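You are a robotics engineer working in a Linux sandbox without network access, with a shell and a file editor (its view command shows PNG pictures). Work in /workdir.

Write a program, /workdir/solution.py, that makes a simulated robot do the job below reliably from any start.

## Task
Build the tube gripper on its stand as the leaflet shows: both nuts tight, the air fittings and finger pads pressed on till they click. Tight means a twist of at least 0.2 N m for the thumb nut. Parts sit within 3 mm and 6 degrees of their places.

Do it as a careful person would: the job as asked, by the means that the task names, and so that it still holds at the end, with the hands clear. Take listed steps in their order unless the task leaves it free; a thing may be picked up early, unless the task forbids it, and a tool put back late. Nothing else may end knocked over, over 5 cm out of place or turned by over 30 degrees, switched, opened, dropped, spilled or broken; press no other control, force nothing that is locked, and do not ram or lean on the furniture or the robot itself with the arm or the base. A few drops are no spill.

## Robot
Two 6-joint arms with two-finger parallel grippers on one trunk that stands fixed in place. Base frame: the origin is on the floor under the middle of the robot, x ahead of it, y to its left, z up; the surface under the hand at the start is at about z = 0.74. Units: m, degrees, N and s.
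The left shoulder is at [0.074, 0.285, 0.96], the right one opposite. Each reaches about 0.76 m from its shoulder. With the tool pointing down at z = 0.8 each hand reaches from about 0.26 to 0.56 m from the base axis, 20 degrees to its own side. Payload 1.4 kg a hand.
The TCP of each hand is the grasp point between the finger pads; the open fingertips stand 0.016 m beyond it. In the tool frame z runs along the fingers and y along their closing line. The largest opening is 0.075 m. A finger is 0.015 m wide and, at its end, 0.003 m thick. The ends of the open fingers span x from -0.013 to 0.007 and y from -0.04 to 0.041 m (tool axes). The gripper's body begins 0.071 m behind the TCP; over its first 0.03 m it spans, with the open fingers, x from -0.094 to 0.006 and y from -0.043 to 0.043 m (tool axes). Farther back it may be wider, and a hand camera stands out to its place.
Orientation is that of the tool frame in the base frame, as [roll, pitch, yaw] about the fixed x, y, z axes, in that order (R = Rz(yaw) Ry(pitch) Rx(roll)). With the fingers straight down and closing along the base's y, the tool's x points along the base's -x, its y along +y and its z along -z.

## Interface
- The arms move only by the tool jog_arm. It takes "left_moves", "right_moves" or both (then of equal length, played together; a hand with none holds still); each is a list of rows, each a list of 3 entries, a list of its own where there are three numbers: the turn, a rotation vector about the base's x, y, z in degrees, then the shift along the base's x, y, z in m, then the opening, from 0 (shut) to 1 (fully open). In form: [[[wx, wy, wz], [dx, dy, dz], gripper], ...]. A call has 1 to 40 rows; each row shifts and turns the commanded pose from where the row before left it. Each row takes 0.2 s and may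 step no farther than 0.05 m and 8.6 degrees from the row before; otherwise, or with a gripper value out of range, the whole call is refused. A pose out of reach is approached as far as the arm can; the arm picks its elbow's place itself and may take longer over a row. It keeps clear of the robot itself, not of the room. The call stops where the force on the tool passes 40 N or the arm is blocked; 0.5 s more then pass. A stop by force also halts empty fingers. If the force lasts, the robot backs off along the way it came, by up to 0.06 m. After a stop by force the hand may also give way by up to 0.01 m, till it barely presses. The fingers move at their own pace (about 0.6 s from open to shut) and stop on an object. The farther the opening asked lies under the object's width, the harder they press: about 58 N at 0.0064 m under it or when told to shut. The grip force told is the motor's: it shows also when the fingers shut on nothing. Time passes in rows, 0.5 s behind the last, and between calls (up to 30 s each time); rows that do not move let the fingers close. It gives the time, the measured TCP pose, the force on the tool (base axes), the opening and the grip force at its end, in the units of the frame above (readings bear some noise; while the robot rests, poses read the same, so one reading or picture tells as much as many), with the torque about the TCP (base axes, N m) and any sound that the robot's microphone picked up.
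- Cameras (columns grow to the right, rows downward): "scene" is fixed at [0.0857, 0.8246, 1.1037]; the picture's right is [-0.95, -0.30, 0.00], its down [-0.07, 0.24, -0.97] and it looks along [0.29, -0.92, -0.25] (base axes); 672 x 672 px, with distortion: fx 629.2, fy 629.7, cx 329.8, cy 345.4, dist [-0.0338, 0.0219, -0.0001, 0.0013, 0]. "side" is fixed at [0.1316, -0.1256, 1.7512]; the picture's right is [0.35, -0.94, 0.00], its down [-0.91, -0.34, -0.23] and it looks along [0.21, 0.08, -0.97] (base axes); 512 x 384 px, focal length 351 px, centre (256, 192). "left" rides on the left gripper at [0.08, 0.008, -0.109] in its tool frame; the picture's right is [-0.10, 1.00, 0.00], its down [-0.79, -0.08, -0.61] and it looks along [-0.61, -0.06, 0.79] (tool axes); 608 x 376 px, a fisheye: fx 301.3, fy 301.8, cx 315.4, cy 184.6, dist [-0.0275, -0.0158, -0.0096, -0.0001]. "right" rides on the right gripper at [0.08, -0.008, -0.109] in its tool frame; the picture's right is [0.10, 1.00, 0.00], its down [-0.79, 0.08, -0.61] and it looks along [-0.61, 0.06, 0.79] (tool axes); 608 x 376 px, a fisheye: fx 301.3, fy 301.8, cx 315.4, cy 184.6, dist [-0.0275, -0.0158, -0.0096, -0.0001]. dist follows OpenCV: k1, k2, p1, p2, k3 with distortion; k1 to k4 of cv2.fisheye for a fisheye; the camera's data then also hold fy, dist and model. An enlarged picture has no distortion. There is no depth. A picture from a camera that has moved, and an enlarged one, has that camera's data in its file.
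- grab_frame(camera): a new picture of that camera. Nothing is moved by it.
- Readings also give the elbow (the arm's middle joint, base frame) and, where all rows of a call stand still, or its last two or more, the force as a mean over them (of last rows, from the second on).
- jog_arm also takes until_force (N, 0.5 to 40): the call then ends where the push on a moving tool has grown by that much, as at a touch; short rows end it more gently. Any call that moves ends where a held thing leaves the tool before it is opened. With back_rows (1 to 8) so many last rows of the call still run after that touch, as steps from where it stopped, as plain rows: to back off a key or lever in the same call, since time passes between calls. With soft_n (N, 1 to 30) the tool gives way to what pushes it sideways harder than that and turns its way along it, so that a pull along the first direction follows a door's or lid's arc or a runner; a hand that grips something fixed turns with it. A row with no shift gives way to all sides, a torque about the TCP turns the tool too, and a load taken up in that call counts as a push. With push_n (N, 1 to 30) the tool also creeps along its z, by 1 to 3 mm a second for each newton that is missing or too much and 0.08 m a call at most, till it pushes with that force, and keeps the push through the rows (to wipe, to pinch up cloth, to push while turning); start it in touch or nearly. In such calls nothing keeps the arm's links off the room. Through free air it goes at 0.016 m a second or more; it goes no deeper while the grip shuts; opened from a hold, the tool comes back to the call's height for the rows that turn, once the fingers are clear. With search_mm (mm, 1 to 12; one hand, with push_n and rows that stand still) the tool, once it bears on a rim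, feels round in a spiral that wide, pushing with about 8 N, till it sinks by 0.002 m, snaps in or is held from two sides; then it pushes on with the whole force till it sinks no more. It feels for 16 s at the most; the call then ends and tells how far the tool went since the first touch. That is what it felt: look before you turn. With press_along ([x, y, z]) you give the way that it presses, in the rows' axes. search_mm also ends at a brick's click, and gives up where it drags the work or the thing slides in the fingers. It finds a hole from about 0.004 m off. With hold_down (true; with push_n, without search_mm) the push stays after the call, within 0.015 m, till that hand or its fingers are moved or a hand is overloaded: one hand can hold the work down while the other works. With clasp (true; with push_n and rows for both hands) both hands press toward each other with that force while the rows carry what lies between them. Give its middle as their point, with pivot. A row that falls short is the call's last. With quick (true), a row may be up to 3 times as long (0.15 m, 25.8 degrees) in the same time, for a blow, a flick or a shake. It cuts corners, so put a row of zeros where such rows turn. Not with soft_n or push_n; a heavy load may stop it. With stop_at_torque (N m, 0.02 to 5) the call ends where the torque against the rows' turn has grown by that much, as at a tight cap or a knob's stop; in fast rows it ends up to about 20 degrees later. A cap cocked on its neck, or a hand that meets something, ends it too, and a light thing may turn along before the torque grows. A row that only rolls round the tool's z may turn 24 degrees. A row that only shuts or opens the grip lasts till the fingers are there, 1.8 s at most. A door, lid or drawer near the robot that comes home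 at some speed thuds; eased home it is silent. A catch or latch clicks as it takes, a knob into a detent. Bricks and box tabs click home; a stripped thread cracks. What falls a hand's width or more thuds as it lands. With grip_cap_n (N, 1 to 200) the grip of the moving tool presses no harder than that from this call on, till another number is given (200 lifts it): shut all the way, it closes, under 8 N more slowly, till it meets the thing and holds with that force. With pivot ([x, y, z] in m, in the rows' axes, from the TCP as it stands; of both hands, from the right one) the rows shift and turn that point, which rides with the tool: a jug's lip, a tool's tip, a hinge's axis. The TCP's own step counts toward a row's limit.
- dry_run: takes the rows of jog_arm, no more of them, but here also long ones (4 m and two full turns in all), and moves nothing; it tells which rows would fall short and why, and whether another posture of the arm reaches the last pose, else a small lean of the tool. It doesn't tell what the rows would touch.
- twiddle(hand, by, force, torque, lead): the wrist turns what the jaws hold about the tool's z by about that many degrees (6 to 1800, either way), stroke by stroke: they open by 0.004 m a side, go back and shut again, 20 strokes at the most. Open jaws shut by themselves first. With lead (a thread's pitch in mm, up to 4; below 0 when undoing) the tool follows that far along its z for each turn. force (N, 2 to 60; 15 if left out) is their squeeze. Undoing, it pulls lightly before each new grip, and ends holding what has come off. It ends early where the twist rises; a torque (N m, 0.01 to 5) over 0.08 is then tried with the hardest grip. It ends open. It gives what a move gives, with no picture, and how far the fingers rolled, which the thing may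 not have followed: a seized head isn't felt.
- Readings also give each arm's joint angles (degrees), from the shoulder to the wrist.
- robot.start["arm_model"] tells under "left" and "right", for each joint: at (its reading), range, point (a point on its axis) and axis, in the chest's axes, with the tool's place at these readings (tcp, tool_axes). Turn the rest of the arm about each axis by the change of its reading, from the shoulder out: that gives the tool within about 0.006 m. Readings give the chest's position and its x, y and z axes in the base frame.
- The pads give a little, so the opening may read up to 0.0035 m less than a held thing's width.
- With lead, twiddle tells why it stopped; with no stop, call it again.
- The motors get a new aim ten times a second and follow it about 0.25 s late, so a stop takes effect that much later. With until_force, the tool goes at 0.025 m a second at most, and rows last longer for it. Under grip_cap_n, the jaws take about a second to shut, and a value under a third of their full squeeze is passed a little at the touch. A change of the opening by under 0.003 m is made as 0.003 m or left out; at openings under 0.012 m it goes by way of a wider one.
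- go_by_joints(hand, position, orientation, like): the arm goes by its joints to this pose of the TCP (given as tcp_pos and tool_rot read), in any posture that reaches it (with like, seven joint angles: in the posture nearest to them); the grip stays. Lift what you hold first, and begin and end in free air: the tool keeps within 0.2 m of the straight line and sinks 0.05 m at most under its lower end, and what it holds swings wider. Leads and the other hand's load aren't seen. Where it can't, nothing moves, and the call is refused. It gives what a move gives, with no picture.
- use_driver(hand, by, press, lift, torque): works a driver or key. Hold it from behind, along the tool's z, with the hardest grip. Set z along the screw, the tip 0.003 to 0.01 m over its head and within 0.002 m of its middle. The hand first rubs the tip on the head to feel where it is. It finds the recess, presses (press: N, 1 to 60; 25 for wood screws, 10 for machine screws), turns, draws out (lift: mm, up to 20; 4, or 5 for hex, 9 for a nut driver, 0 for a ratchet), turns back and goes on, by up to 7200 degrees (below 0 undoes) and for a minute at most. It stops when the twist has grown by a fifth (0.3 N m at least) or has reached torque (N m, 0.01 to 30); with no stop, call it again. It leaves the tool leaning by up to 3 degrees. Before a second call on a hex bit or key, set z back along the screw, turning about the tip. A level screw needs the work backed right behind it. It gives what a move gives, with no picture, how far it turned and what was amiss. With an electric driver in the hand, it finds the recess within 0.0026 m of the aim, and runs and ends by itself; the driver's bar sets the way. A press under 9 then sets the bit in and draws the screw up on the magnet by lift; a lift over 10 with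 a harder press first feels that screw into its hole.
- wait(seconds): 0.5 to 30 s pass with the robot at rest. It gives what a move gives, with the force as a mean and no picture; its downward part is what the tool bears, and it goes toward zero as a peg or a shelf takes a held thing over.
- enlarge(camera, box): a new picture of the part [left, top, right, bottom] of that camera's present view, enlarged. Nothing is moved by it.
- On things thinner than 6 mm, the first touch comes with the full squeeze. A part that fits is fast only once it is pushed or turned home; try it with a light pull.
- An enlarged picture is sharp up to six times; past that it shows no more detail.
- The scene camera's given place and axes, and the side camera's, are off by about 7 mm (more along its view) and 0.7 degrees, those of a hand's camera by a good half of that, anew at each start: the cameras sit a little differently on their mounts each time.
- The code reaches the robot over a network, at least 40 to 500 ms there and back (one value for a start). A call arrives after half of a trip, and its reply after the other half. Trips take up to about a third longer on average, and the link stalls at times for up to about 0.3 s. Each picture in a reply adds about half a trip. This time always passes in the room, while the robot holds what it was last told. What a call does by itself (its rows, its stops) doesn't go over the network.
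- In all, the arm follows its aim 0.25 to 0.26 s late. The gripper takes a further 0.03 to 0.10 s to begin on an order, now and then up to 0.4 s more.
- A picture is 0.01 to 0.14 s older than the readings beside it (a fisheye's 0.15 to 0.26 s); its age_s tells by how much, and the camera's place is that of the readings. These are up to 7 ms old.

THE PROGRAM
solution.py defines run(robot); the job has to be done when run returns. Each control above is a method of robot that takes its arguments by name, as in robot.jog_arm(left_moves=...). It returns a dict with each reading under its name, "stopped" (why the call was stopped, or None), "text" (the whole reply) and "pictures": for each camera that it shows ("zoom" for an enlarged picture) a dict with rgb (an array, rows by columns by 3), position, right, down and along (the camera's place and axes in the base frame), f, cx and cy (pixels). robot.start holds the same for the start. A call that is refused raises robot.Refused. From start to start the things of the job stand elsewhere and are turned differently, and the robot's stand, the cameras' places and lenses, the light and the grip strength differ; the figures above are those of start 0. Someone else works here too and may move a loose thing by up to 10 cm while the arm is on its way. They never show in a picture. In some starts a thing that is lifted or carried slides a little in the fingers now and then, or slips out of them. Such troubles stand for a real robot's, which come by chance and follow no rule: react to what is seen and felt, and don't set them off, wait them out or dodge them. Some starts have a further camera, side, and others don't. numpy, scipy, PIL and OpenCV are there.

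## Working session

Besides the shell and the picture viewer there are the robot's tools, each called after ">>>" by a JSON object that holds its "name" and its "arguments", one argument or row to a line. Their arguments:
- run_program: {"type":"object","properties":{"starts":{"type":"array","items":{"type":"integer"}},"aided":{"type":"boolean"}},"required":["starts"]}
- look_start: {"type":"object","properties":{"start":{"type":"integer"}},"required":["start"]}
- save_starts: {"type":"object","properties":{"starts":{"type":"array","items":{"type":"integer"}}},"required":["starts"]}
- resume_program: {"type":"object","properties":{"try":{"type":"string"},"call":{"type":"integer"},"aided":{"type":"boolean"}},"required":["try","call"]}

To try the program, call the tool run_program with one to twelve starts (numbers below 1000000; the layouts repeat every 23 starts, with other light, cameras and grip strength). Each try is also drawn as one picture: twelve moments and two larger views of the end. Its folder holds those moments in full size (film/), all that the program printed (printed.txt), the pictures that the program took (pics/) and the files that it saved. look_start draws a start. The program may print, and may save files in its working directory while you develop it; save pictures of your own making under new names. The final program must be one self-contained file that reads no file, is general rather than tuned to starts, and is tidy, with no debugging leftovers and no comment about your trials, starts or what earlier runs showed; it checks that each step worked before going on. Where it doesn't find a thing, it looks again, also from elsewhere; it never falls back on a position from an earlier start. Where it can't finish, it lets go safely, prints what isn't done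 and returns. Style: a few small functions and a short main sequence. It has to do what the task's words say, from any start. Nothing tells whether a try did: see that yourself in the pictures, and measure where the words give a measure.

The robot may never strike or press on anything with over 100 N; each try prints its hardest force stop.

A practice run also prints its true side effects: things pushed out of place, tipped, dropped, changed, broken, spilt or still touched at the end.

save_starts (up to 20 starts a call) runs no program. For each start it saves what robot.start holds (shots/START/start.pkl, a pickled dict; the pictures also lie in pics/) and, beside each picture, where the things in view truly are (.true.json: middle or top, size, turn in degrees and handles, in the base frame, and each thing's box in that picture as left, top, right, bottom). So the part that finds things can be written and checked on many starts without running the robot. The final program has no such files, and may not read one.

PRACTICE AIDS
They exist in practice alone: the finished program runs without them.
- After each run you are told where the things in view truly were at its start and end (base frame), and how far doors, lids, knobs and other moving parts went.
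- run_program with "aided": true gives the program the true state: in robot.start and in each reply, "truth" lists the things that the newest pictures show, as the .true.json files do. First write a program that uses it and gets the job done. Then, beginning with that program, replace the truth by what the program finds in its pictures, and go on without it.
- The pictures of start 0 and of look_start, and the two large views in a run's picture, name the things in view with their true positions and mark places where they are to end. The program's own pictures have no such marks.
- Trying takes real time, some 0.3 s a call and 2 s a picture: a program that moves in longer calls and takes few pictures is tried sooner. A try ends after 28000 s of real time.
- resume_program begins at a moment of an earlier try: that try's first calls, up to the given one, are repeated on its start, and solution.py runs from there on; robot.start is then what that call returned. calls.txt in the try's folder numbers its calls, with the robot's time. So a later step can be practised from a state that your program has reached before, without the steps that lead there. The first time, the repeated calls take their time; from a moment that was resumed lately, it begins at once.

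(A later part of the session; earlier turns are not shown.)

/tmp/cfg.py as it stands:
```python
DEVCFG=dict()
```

```bash
cd /workdir && cat mk.sh build.sh dev/state.py dev/devlog.py dev/sm.py dev/ed.py; head -40 dev/cmp.py
```

```text
#!/bin/bash
# dev build: ./mk.sh "dict(resume='...',stage=3)" [extra files]
cd /workdir; echo "DEVCFG=${1:-dict()}" > /tmp/cfg.py; shift; ./build.sh dev/state.py dev/devlog.py /tmp/cfg.py "$@"
#!/bin/bash
cd /workdir; cat src/*.py "$@" > solution.py; python -c "compile(open('solution.py').read(),'s','exec')"

def state(b):
    def arm(a):
        d={k:v for k,v in a.__dict__.items() if k not in('robot','load','source')}
        d['load']=(a.load.kind,a.load.T,b.things.index(a.load) if a.load in b.things else -1) if a.load else None
        d['source']=tuple(a.source)[1:] if a.source else None; return d
    return dict(arms=[arm(a) for a in b.arms],things=[dict(kind=t.kind,T=t.T) for t in b.things],done=b.done,failures=b.failures,unknown=b.unknown,
                phantoms=[(t.kind,t.T) for t in b.phantoms])
def restore(b,S):
    b.things=[Thing(d['kind'],d['T']) for d in S['things']]
    b.done,b.failures,b.unknown=S.get('done',0),S.get('failures',0),S.get('unknown',TABLE); b.phantoms=[Thing(*p) for p in S.get('phantoms',[])]
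    if b.done: b.one('stand').shape=built(b.done)
    for a,d in zip(b.arms,S['arms']):
        a.__dict__.update(d); l=d['load']; a.source=Move(a,*d['source']) if d.get('source') else None
        a.load=None if l is None else b.things[l] if isinstance(l,int) else b.things[l[2]] if l[2]>=0 else Thing(*l[:2])
    return b

# ======== DEV
import pickle,time,os,sys,traceback,zlib
np.set_printoptions(suppress=True,precision=2,linewidth=190)
class Log:
    def __init__(s,robot): s.r=robot; s.start=robot.start; s.n=0; s.t=0; s.Refused=robot.Refused; s.f=open('log.pkl','wb'); s.note('start',{},robot.start)
    def note(s,n,k,r):
        s.t=r.get('time',s.t); s.last=r
        pickle.dump((n,k,{a:b for a,b in r.items() if a!='pictures'}),s.f); s.f.flush()
    def __getattr__(s,n):
        if n.startswith('__'): raise AttributeError(n)
        def f(**k):
            r=getattr(s.r,n)(**k); s.n+=1; s.note(n,k,r)
            for l in r.get('text','').split('\n'):
                if n not in('enlarge','grab_frame') and l and not l.startswith(('time','left','right','chest','truth','stops so')): P('   >',l[:200])
            return r
        return f
R=None; BASE=0; BENCH=[None]; NV=[0]; LAST=[None]; LASTFIT=[]
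LOGF=open('log.txt','w')
def P(*a): _print(f'[{R.n+BASE} {R.t:.0f}s c{time.process_time():.0f}]',*a,flush=True,file=LOGF)
_print=print
def print(*a):
    P('!!',*a)
    if not str(a[0]).startswith('Trying'): _print(*a)
def check(b,name):
    os.makedirs('ck',exist_ok=True); pickle.dump(state(b),open(f'ck/{R.n+BASE}.pkl','wb')); P('CHECK',name,R.n+BASE)
def wrap(name,owner=None):
    def deco(h):
        g=getattr(owner,name) if owner else globals()[name]
        f=lambda *a,**k:h(g,*a,**k)
        setattr(owner,name,f) if owner else globals().__setitem__(name,f)
    return deco
@wrap('shoot',Arm)
def _(g,self,point,radius):
    v=g(self,point,radius); NV[0]+=1; v.id=NV[0]; os.makedirs('v',exist_ok=True); p=R.last['pictures']['zoom']; LAST[0]=v
    cv2.imwrite(f'v/{v.id}.png',p['rgb'][:,:,::-1],[16,1]); pickle.dump(dict(pic={k:x for k,x in p.items() if k!='rgb'},side=self.side,q=self.q,width=self.width,n=R.n,point=point,radius=radius,state=state(BENCH[0])),open(f'v/{v.id}.pkl','wb')); return v
def snap(view,things,name,others=()):
    im=np.uint8(view.rgb.clip(0,255)).copy()
    for t,col in zip(things,[(0,255,0),(255,0,255),(0,255,255)]*9):
        for x,y in outline(view,t.shape,t.T,planes_of(o for o in list(things)+list(others) if o is not t))[1].round().astype(int): im[y,x]=col
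    os.makedirs('s',exist_ok=True); cv2.imwrite(f's/{view.id:03d}_{name.replace(" ","")}.jpg',im[:,:,::-1],[1,88])
@wrap('match')
def _(g,view,*a):
    f=g(view,*a); LASTFIT[:]=[view,f]; return f
@wrap('inspect')
def _(g,b,t):
    p=t.middle(); ok=g(b,t); f=match(LAST[0],t,b.without(t),2,spread(2,1)); snap(LAST[0],[t],t.kind+('' if ok else '_NO'))
    P('inspect',t.kind,ok,'v',LAST[0].id,t.middle().round(1),'moved',norm(t.middle()-p).round(1),'tilt',angle(t.T[:3,2],Z).round(),'sup %.2f col %.2f credit %.2f'%(f.support,f.colour,credit(LAST[0],t.kind,f,b.without(t)))); return ok
def fitlog(name,t,T0,T1,others):
    v,f=LASTFIT; u=Thing(t.kind,f.T); u.shape=t.shape; snap(v,[u],name+'_'+t.kind,others)
    P('  ',name,t.kind,'v',v.id,'sup %.2f col %.2f'%(f.support,f.colour),'turn',gap(T0,T1)[:3].round(1),'shift',(t.middle(T1)-t.middle(T0)).round(1))
@wrap('observe')
def _(g,b,arm,t):
    T0=t.T
    try: return g(b,arm,t)
    finally: fitlog('obs',t,T0,t.T,b.without(t))
@wrap('feel_hold')
def _(g,arm):
    T0=arm.hold; g(arm); fitlog('hold',arm.load,T0,arm.hold,())
@wrap('fit_stand')
def _(g,b,*a):
    t=b.one('stand'); T0=t.T
    try: return g(b,*a)
    finally: fitlog('fit',t,T0,t.T,b.without(t))
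@wrap('plan')
def _(g,b,t,*a,**k):
    m=g(b,t,*a,**k); P('plan',t.kind,t.middle().round(),m.arm.side,'w',m.width,'open',m.opening,m.release,'tilt',angle((t.T@m.grip)[:3,2],-Z).round(),angle((m.T@m.grip)[:3,2],-Z).round(),'q',m.arm.reach(t.T@m.grip).round(),m.arm.reach(m.T@m.grip).round(),'final' if m.final else ('stage',m.T[:3,3].round(),angle(m.T[:3,2],Z).round())); return m
def lag(a): return (joints(a.base,a.told)-a.q).round(1)
@wrap('anchor',Arm)
def _(g,a):
    e=lag(a); g(a); P('   anchor before',e,'after',lag(a))
@wrap('glide',Arm)
def _(g,a,T,pace=20,force=(0,0,0)):
    try: return g(a,T,pace,force)
    finally:
        if norm(force): P('    push',np.array(force).round(1),'left',(a.under_load()-T)[:3,3].round(1),'F',R.last[a.side+'_ft_force'],'w %.1f'%a.width)
@wrap('sighted')
def _(g,b,step):
    t=g(b,step)
    if t: snap(LAST[0],[t],'seen_'+t.kind,b.things)
    P('sighted',step.kind,t and gap(b.one('stand').T@step.seat,t.T).round(1)); return t
for _n in('insert','press','screw','recover','survey','haul','set_aside','refind_stand','put_down','pick'):
    @wrap(_n)
    def _(g,b,*a,_n=_n,**k):
        P('-',_n,*[x for x in a if isinstance(x,(int,list,tuple)) and not isinstance(x,(Step,Move))]); return g(b,*a,**k)
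@wrap('plan_haul')
def _(g,b):
    r=g(b); P('plan_haul now %.1f'%awkwardness(b,b.one('stand').T),'cost %.1f'%r[0],r[1:3],10*len(r[3])-10,[t.kind for t in in_the_way(b,r[3])] if len(r[3]) else ''); return r
def standlog(b): S=b.one('stand').T; P('stand',S[:3,3].round(1),'yaw %.1f tilt %.1f awk %.1f'%(heading(S[:3,0]),angle(S[:3,2],Z),awkwardness(b,S)),[a.offset.round(1).tolist() for a in b.arms])
@wrap('install')
def _(g,b,step):
    check(b,f'step {b.done} {step.kind}'); t=R.t; g(b,step); P('DONE',step.kind,'failures',b.failures,'%.0fs'%(R.t-t))
@wrap('bring_near')
def _(g,b):
    standlog(b); check(b,'surveyed'); g(b); standlog(b)
_run=run
def run(robot):
    global R,BASE,Bench,calibrate,survey,bring_near,STEPS
    R=Log(robot); cfg=DEVCFG
    if cfg.get('resume'): R.start=pickle.load(open('/workdir/shots/0/start.pkl','rb'))
    b=Bench(R); BENCH[0]=b
    try:
        stage=cfg.get('stage',0)
        if cfg.get('resume'):
            BASE=int(cfg['resume'].split('/')[-1][:-4]); restore(b,pickle.load(open(cfg['resume'],'rb')))
        if stage<1: calibrate(b); standlog(b); check(b,'calibrated')
        if stage<2: survey(b)
        if stage<3: bring_near(b)
        for step in STEPS[b.done:cfg.get('until',99)]: install(b,step)
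        print('The gripper is built.' if b.done==len(STEPS) else f'dev end at {b.done}')
    except (Trouble,robot.Refused) as e:
        P(traceback.format_exc()[-900:]); print(f'Stopped: {e}. Done {b.done}')
    except Exception:
        P(traceback.format_exc()); print('CRASH',traceback.format_exc()[-300:]); return
    stow(b); P('END')
import sys,glob,re
for d in sorted(glob.glob(f'/workdir/runs/{sys.argv[1]}_*'),key=lambda d:int(d.split('start')[1])):
    L=open(d+'/log.txt').read().split('\n'); out=[]; 
    for l in L:
        m=re.match(r'\[(\d+) (\d+)s c(\d+)\] (.*)',l)
        if not m: continue
        t=m[4]
        if t.startswith('CHECK surveyed'): out.append(f'surveyed@{m[1]}/{m[2]}s')
        if t.startswith('DONE'): out.append(t.split()[1][:3]+f'@{m[1]}')
        if t.startswith('!!'): out.append(f'<{m[1]}:'+t[3:].replace('Trying again: ','').replace('the ','')[:60]+'>')
        if t.startswith('   >') and 'stop' in t.lower(): out.append(f'<{m[1]} STOP>')
        if t.startswith('- haul'): out.append('HAUL')
    print(d.split('/')[-1],m and m[2],' '.join(out)[:int(sys.argv[2]) if len(sys.argv)>2 else 900])
def sub(f,a,b):
    f='/workdir/'+f; s=open(f).read(); assert s.count(a)==1,(f,a,s.count(a)); open(f,'w').write(s.replace(a,b))
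def cut(f,a,b,new=''):
    f='/workdir/'+f; s=open(f).read(); i=s.index(a); j=s.index(b,i) if b else len(s); open(f,'w').write(s[:i]+new+s[j:])
exec(open('/workdir/dev/p1.py').read().split("if __name__")[0])
sys.path.insert(0,'/workdir/dev'); from lay import things; import glob,re
NAME={'gripper stand':'stand','dowel pin':'dowel','spacer plate':'spacer','gripper body':'body','thumb nut':'nut','jaw sensor':'sensor','red air fitting':'red fitting','blue air fitting':'blue fitting','gripper finger':'finger','finger pad':'pad'}
def truth(s): return [(NAME[t['name']],np.array(t['centre'])*1000,t['tilt'],t['yaw']) for t in things(s%23) if t['name'] in NAME]
def lastck(run): return max(glob.glob(f'/workdir/runs/{run}/ck/*.pkl'),key=lambda f:int(f.split('/')[-1][:-4]))
def compare(b,s):
    tr=truth(s); st=[t for t in tr if t[0]=='stand'][0]; S=b.one('stand').T
    M=at(*st[1][:2],781)@spin(Z,st[3])@at(0,10.2,0)@inv(S); out=[]
    for k,c,tilt,yaw in tr:
        d=[(norm(place(M,t.middle()[None])[0]-c),t) for t in b.all(k)]
        if not d: out.append(f'MISSING {k} {c}'); continue
        e,t=min(d,key=lambda x:x[0]); tl=angle(t.T[:3,2],Z)
        if k in('dowel','finger','spacer'): tl=min(tl,180-tl); tilt=min(tilt,180-tilt)
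        if e>8 or abs(tl-tilt)>8: out.append(f'{k} {c} off {e:.0f} tilt {tl:.0f}/{tilt}')
    return out
if __name__=='__main__':
  for d in sorted(glob.glob(f'/workdir/runs/{sys.argv[1]}_*'),key=lambda d:int(d.split('start')[1])):
    run=d.split('/')[-1]; s=int(run.split('start')[1]); f=lastck(run); b=restore(Bench(FR()),pickle.load(open(f,'rb'))); txt=open(d+'/log.txt').read()
    print(s,txt.strip().split('\n')[-1][:40],'refuted',re.findall(r'inspect (\w+)[ a-z]* False',txt),compare(b,s) if b.all('stand') else '')
```

```bash
cd /workdir && ./mk.sh && wc -l solution.py
```

```text
1827 solution.py
```

>>> {"name": "run_program", "arguments": {
  "starts": [0,10,12]
}}

```text
start 0: the program ran to its end; ended at 4901 s after 2890 calls; force stops 0; side effects: gr finger1 is still touched; picture: runs/035_start0/film.png
truly, at the start (base frame, m): gripper stand middle [0.416, 0.0, 0.782], turned -89.0 degrees; spacer plate middle [0.238, 0.156, 0.756], turned -87.0 degrees; gripper body middle [0.406, 0.265, 0.81], turned -9.0 degrees; dowel pin middle [0.244, -0.126, 0.766], turned -75.0 degrees; jaw sensor middle [0.427, -0.135, 0.772], turned -89.0 degrees; gripper finger middle [0.456, -0.218, 0.767], turned 114.0 degrees; dowel pin middle [0.472, -0.125, 0.766], turned -111.0 degrees; jaw sensor middle [0.428, -0.18, 0.772], turned -89.0 degrees; gripper finger middle [0.246, -0.181, 0.767], turned 126.0 degrees; thumb nut middle [0.562, -0.2, 0.752], turned 111.0 degrees; red air fitting middle [0.518, 0.017, 0.757], turned -127.0 degrees; finger pad middle [0.319, -0.224, 0.758], turned 30.0 degrees; thumb nut middle [0.552, -0.259, 0.758], turned 7.0 degrees; blue air fitting middle [0.508, -0.107, 0.757], turned -63.0 degrees; finger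 pad middle [0.268, -0.01, 0.758], turned 122.0 degrees; beige kit board middle [0.391, 0.0, 0.752], turned -89.0 degrees
truly, at the end (base frame, m): gripper stand middle [0.416, 0.0, 0.782], turned -90.0 degrees; spacer plate middle [0.425, 0.0, 0.787], turned -90.0 degrees; gripper body middle [0.42, 0.0, 0.853], turned -89.0 degrees; dowel pin middle [0.436, 0.036, 0.785], turned 154.0 degrees; jaw sensor middle [0.457, -0.016, 0.845], turned -90.0 degrees; gripper finger middle [0.425, 0.018, 0.886], turned 91.0 degrees; jaw sensor middle [0.456, 0.016, 0.845], turned -91.0 degrees; gripper finger middle [0.204, 0.465, 0.994], turned -41.0 degrees; thumb nut middle [0.426, -0.062, 0.808], turned 138.0 degrees; red air fitting middle [0.385, 0.015, 0.848], turned -105.0 degrees; finger pad middle [0.319, -0.224, 0.758], turned 26.0 degrees; thumb nut middle [0.425, 0.062, 0.808], turned 9.0 degrees; blue air fitting middle [0.386, -0.017, 0.848], turned 174.0 degrees; finger pad middle [0.268, -0.01, 0.758], turned 121.0 degrees; brown mailer left front ear middle [0.268, -0.555, 0.741], turned to -0.0 degrees (shut 90.0, open 0.0); brown mailer left inner wall middle [0.365, -0.481, 0.741], turned to 0.0 degrees (shut 90.0, open 0.0)
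truly, parts that move: brown mailer left front ear turns from 90 (shut) to 0 (open) degrees: -0 at the start, -0 to -0 on the way, -0 at the end; brown mailer left inner wall turns from 90 (shut) to 0 (open) degrees: 0 at the start, 0 to 0 on the way, 0 at the end; brown mailer left wall top turns from 90 (shut) to 0 (open) degrees: 0 at the start, 0 to 0 on the way, 0 at the end; brown mailer left outer wall turns from 90 (shut) to 0 (open) degrees: 0 at the start, 0 to 0 on the way, 0 at the end
Stopped: the finger could not be fitted. Done 11

start 10: the program ran to its end; ended at 3888 s after 2320 calls; force stops 0; side effects: none; picture: runs/035_start10/film.png
truly, at the start (base frame, m): gripper stand middle [0.468, 0.197, 0.782], turned -92.0 degrees; spacer plate middle [0.364, 0.372, 0.763], turned 160.0 degrees; gripper body middle [0.52, 0.422, 0.81], turned 80.0 degrees; dowel pin middle [0.312, 0.191, 0.766], turned -31.0 degrees; jaw sensor middle [0.473, 0.061, 0.772], turned -92.0 degrees; gripper finger middle [0.311, 0.032, 0.767], turned 10.0 degrees; dowel pin middle [0.384, -0.117, 0.744], turned 174.0 degrees; jaw sensor middle [0.472, 0.016, 0.772], turned -92.0 degrees; gripper finger middle [0.282, 0.131, 0.767], turned 160.0 degrees; thumb nut middle [0.356, -0.064, 0.758], turned 167.0 degrees; red air fitting middle [0.583, -0.052, 0.757], turned -102.0 degrees; finger pad middle [0.348, 0.145, 0.758], turned 109.0 degrees; thumb nut middle [0.573, 0.138, 0.758], turned 66.0 degrees; blue air fitting middle [0.447, 0.006, 0.757], turned 3.0 degrees; finger pad middle [0.629, 0.17, 0.75], turned -30.0 degrees; brown mailer left front ear middle [0.318, -0.355, 0.741], turned to -0.0 degrees (shut 90.0, open 0.0)
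truly, at the end (base frame, m): gripper stand middle [0.468, 0.197, 0.782], turned -92.0 degrees; spacer plate middle [0.364, 0.372, 0.763], turned 160.0 degrees; gripper body middle [0.52, 0.422, 0.81], turned 80.0 degrees; dowel pin middle [0.491, 0.232, 0.785], turned -126.0 degrees; jaw sensor middle [0.473, 0.061, 0.772], turned -92.0 degrees; gripper finger middle [0.311, 0.032, 0.767], turned 10.0 degrees; dowel pin middle [0.586, 0.24, 0.754], turned 85.0 degrees; jaw sensor middle [0.472, 0.016, 0.772], turned -92.0 degrees; gripper finger middle [0.282, 0.131, 0.767], turned 160.0 degrees; thumb nut middle [0.356, -0.064, 0.758], turned 167.0 degrees; red air fitting middle [0.583, -0.052, 0.757], turned -102.0 degrees; finger pad middle [0.348, 0.145, 0.758], turned 108.0 degrees; thumb nut middle [0.573, 0.138, 0.758], turned 66.0 degrees; blue air fitting middle [0.447, 0.006, 0.757], turned 3.0 degrees; finger pad middle [0.708, 0.126, 0.75], turned -32.0 degrees; brown mailer front wall middle [0.317, -0.49, 0.741], turned to 0.0 degrees (shut 90.0, open 0.0)
truly, parts that move: brown mailer left front ear turns from 90 (shut) to 0 (open) degrees: -0 at the start, -0 to -0 on the way, -0 at the end; brown mailer front wall turns from 90 (shut) to 0 (open) degrees: 0 at the start, 0 to 0 on the way, 0 at the end; brown mailer left inner wall turns from 90 (shut) to 0 (open) degrees: 0 at the start, 0 to 0 on the way, 0 at the end; brown mailer left wall top turns from 90 (shut) to 0 (open) degrees: 0 at the start, 0 to 0 on the way, 0 at the end; brown mailer left outer wall turns from 90 (shut) to 0 (open) degrees: 0 at the start, 0 to 0 on the way, 0 at the end
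Stopped: the dowel could not be fitted. Done 1

start 12: the program ran to its end; ended at 2607 s after 1489 calls; force stops 0; side effects: none; picture: runs/035_start12/film.png
truly, at the start (base frame, m): gripper stand middle [0.433, 0.181, 0.782], turned -87.0 degrees; spacer plate middle [0.318, 0.47, 0.756], turned -180.0 degrees; gripper body middle [0.462, 0.387, 0.81], turned -87.0 degrees; dowel pin middle [0.279, 0.147, 0.766], turned 48.0 degrees; jaw sensor middle [0.45, 0.046, 0.772], turned -87.0 degrees; gripper finger middle [0.285, 0.257, 0.767], turned 110.0 degrees; dowel pin middle [0.55, -0.021, 0.766], turned 120.0 degrees; jaw sensor middle [0.452, 0.001, 0.772], turned -87.0 degrees; gripper finger middle [0.546, 0.129, 0.767], turned 130.0 degrees; thumb nut middle [0.467, -0.091, 0.758], turned -76.0 degrees; red air fitting middle [0.295, -0.073, 0.757], turned 81.0 degrees; finger pad middle [0.23, 0.199, 0.75], turned -169.0 degrees; thumb nut middle [0.321, 0.066, 0.758], turned 65.0 degrees; blue air fitting middle [0.384, -0.116, 0.757], turned -171.0 degrees; finger pad middle [0.552, -0.081, 0.758], turned -175.0 degrees; brown mailer left front ear middle [0.268, -0.405, 0.741], turned to -0.0 degrees (shut 90.0, open 0.0)
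truly, at the end (base frame, m): gripper stand middle [0.433, 0.181, 0.782], turned -87.0 degrees; spacer plate middle [0.442, 0.182, 0.787], turned -87.0 degrees; gripper body middle [0.467, 0.385, 0.81], turned -88.0 degrees; dowel pin middle [0.452, 0.218, 0.785], turned 8.0 degrees; jaw sensor middle [0.45, 0.046, 0.772], turned -87.0 degrees; gripper finger middle [0.285, 0.257, 0.767], turned 110.0 degrees; dowel pin middle [0.456, 0.146, 0.785], turned 142.0 degrees; jaw sensor middle [0.452, 0.001, 0.772], turned -87.0 degrees; gripper finger middle [0.546, 0.129, 0.767], turned 130.0 degrees; thumb nut middle [0.468, -0.091, 0.758], turned -76.0 degrees; red air fitting middle [0.296, -0.073, 0.758], turned 1.0 degrees; finger pad middle [0.23, 0.199, 0.75], turned -169.0 degrees; thumb nut middle [0.322, 0.066, 0.758], turned 65.0 degrees; blue air fitting middle [0.384, -0.117, 0.758], turned -92.0 degrees; finger pad middle [0.552, -0.081, 0.758], turned -174.0 degrees; brown mailer left front ear middle [0.268, -0.405, 0.741], turned to -0.0 degrees (shut 90.0, open 0.0)
truly, parts that move: brown mailer left front ear turns from 90 (shut) to 0 (open) degrees: -0 at the start, -0 to -0 on the way, -0 at the end; brown mailer left outer wall turns from 90 (shut) to 0 (open) degrees: 0 at the start, 0 to 0 on the way, 0 at the end; brown mailer left inner wall turns from 90 (shut) to 0 (open) degrees: 0 at the start, 0 to 0 on the way, 0 at the end
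Stopped: the body could not be fitted. Done 3
```

```bash
cd /workdir && python dev/sm.py 035 2500
```

```text
035_start0 None surveyed@200/361s dow@231 dow@264 spa@305 bod@342 nut@471 nut@608 sen@700 sen@737 <745 STOP> <745:left arm stopped: stopped in row 1 (left hand): held thing l> <776:fingers do not get down beside red fitting> red@927 blu@1103 fin@1139 <1149:fingers do not get down beside finger> <1336:not to be seen: finger> <1519:not to be seen: finger> <1690:not to be seen: finger> <1846:not to be seen: finger> <1997:not to be seen: finger> <2137:not to be seen: finger> <2287:not to be seen: finger> <2431:not to be seen: finger> <2578:not to be seen: finger> <2729:not to be seen: finger> <2879:not to be seen: finger> <2888:Stopped: finger could not be fitted. Done 11>
035_start10 None surveyed@183/330s <187:dowel is not where it was> <265:dowel is not where it was> dow@380 <411:fingers do not get down beside dowel> <748:dowel is not where it was> <833:fingers do not get down beside dowel> <953:fingers do not get down beside dowel> <1134:not to be seen: dowel> <1271:dowel has slid too far in fingers> <1487:fingers do not get down beside dowel> <1684:not to be seen: dowel> <1855:not to be seen: dowel> <2006:not to be seen: dowel> <2152:not to be seen: dowel> <2308:not to be seen: dowel> <2318:Stopped: dowel could not be fitted. Done 1>
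035_start12 None surveyed@186/367s dow@223 <234:right arm has no free way> <344:a pose is beyond right arm's reach> dow@439 spa@475 <508:body jams> <564:body jams> <598:fingers missed body> <651:body jams> <706:body jams> <740:fingers missed body> <844:body jams> <929:body jams> <1048:fingers missed body> <1155:body jams> <1317:not to be seen: body> <1478:not to be seen: body> <1487:Stopped: body could not be fitted. Done 3>
```

View /workdir/runs/035_start0/film.png

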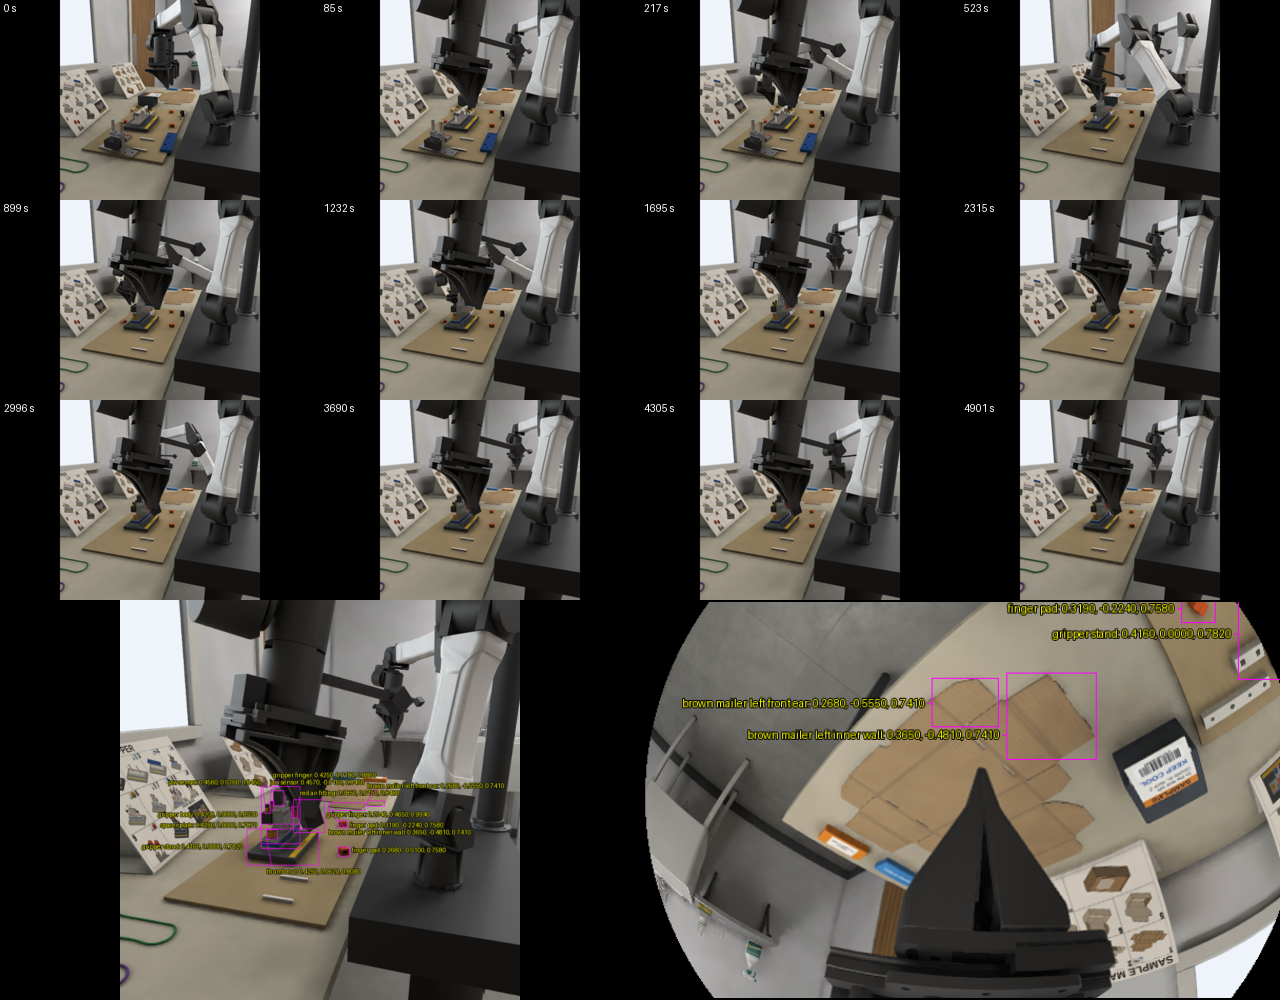

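```bash
cd /workdir && for s in 0 10 12; do grep -E "CHECK|END" runs/035_start$s/log.txt | cut -c1-60 | tr '\n' ';'; ls runs/035_start$s/v | wc -l; done; ls -la --time-style=full-iso runs/035_start0/ck | awk '{print $7,$9}' | cut -c1-8,19- | sort | tr '\n' ' '; nproc; uptime
```

```text
[69 105s c33] CHECK calibrated 69;[200 361s c87] CHECK surveyed 200;[200 361s c87] CHECK step 0 dowel 200;[231 398s c89] CHECK step 1 dowel 231;[264 433s c91] CHECK step 2 spacer 264;[305 485s c93] CHECK step 3 body 305;[342 530s c96] CHECK step 4 nut 342;[471 895s c103] CHECK step 5 nut 471;[608 1260s c112] CHECK step 6 sensor 608;[700 1359s c116] CHECK step 7 sensor 700;[737 1399s c119] CHECK step 8 red fitting 737;[927 1687s c143] CHECK step 9 blue fitting 927;[1103 1919s c157] CHECK step 10 finger 1103;[1139 1962s c161] CHECK step 11 finger 1139;[2890 4901s c493] END;1420
[69 103s c34] CHECK calibrated 69;[183 330s c80] CHECK surveyed 183;[183 330s c80] CHECK step 0 dowel 183;[380 640s c104] CHECK step 1 dowel 380;[2320 3888s c461] END;1390
[69 113s c32] CHECK calibrated 69;[186 367s c82] CHECK surveyed 186;[186 367s c82] CHECK step 0 dowel 186;[223 416s c84] CHECK step 1 dowel 223;[439 749s c101] CHECK step 2 spacer 439;[475 801s c103] CHECK step 3 body 475;[1489 2607s c406] END;748
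  17:02:29 69.pkl 17:06:56 200.pkl 17:07:45 231.pkl 17:08:28 264.pkl 17:09:35 305.pkl 17:10:48 342.pkl 17:29:48 471.pkl 17:41:28 608.pkl 17:44:52 700.pkl 17:45:54 737.pkl 17:53:04 927.pkl 18:00:16 1103.pkl 18:01:19 . 18:01:19 1139.pkl 19:08:00 .. 2
 19:09:33 up  6:44,  0 users,  load average: 0.38, 0.19, 0.12
```

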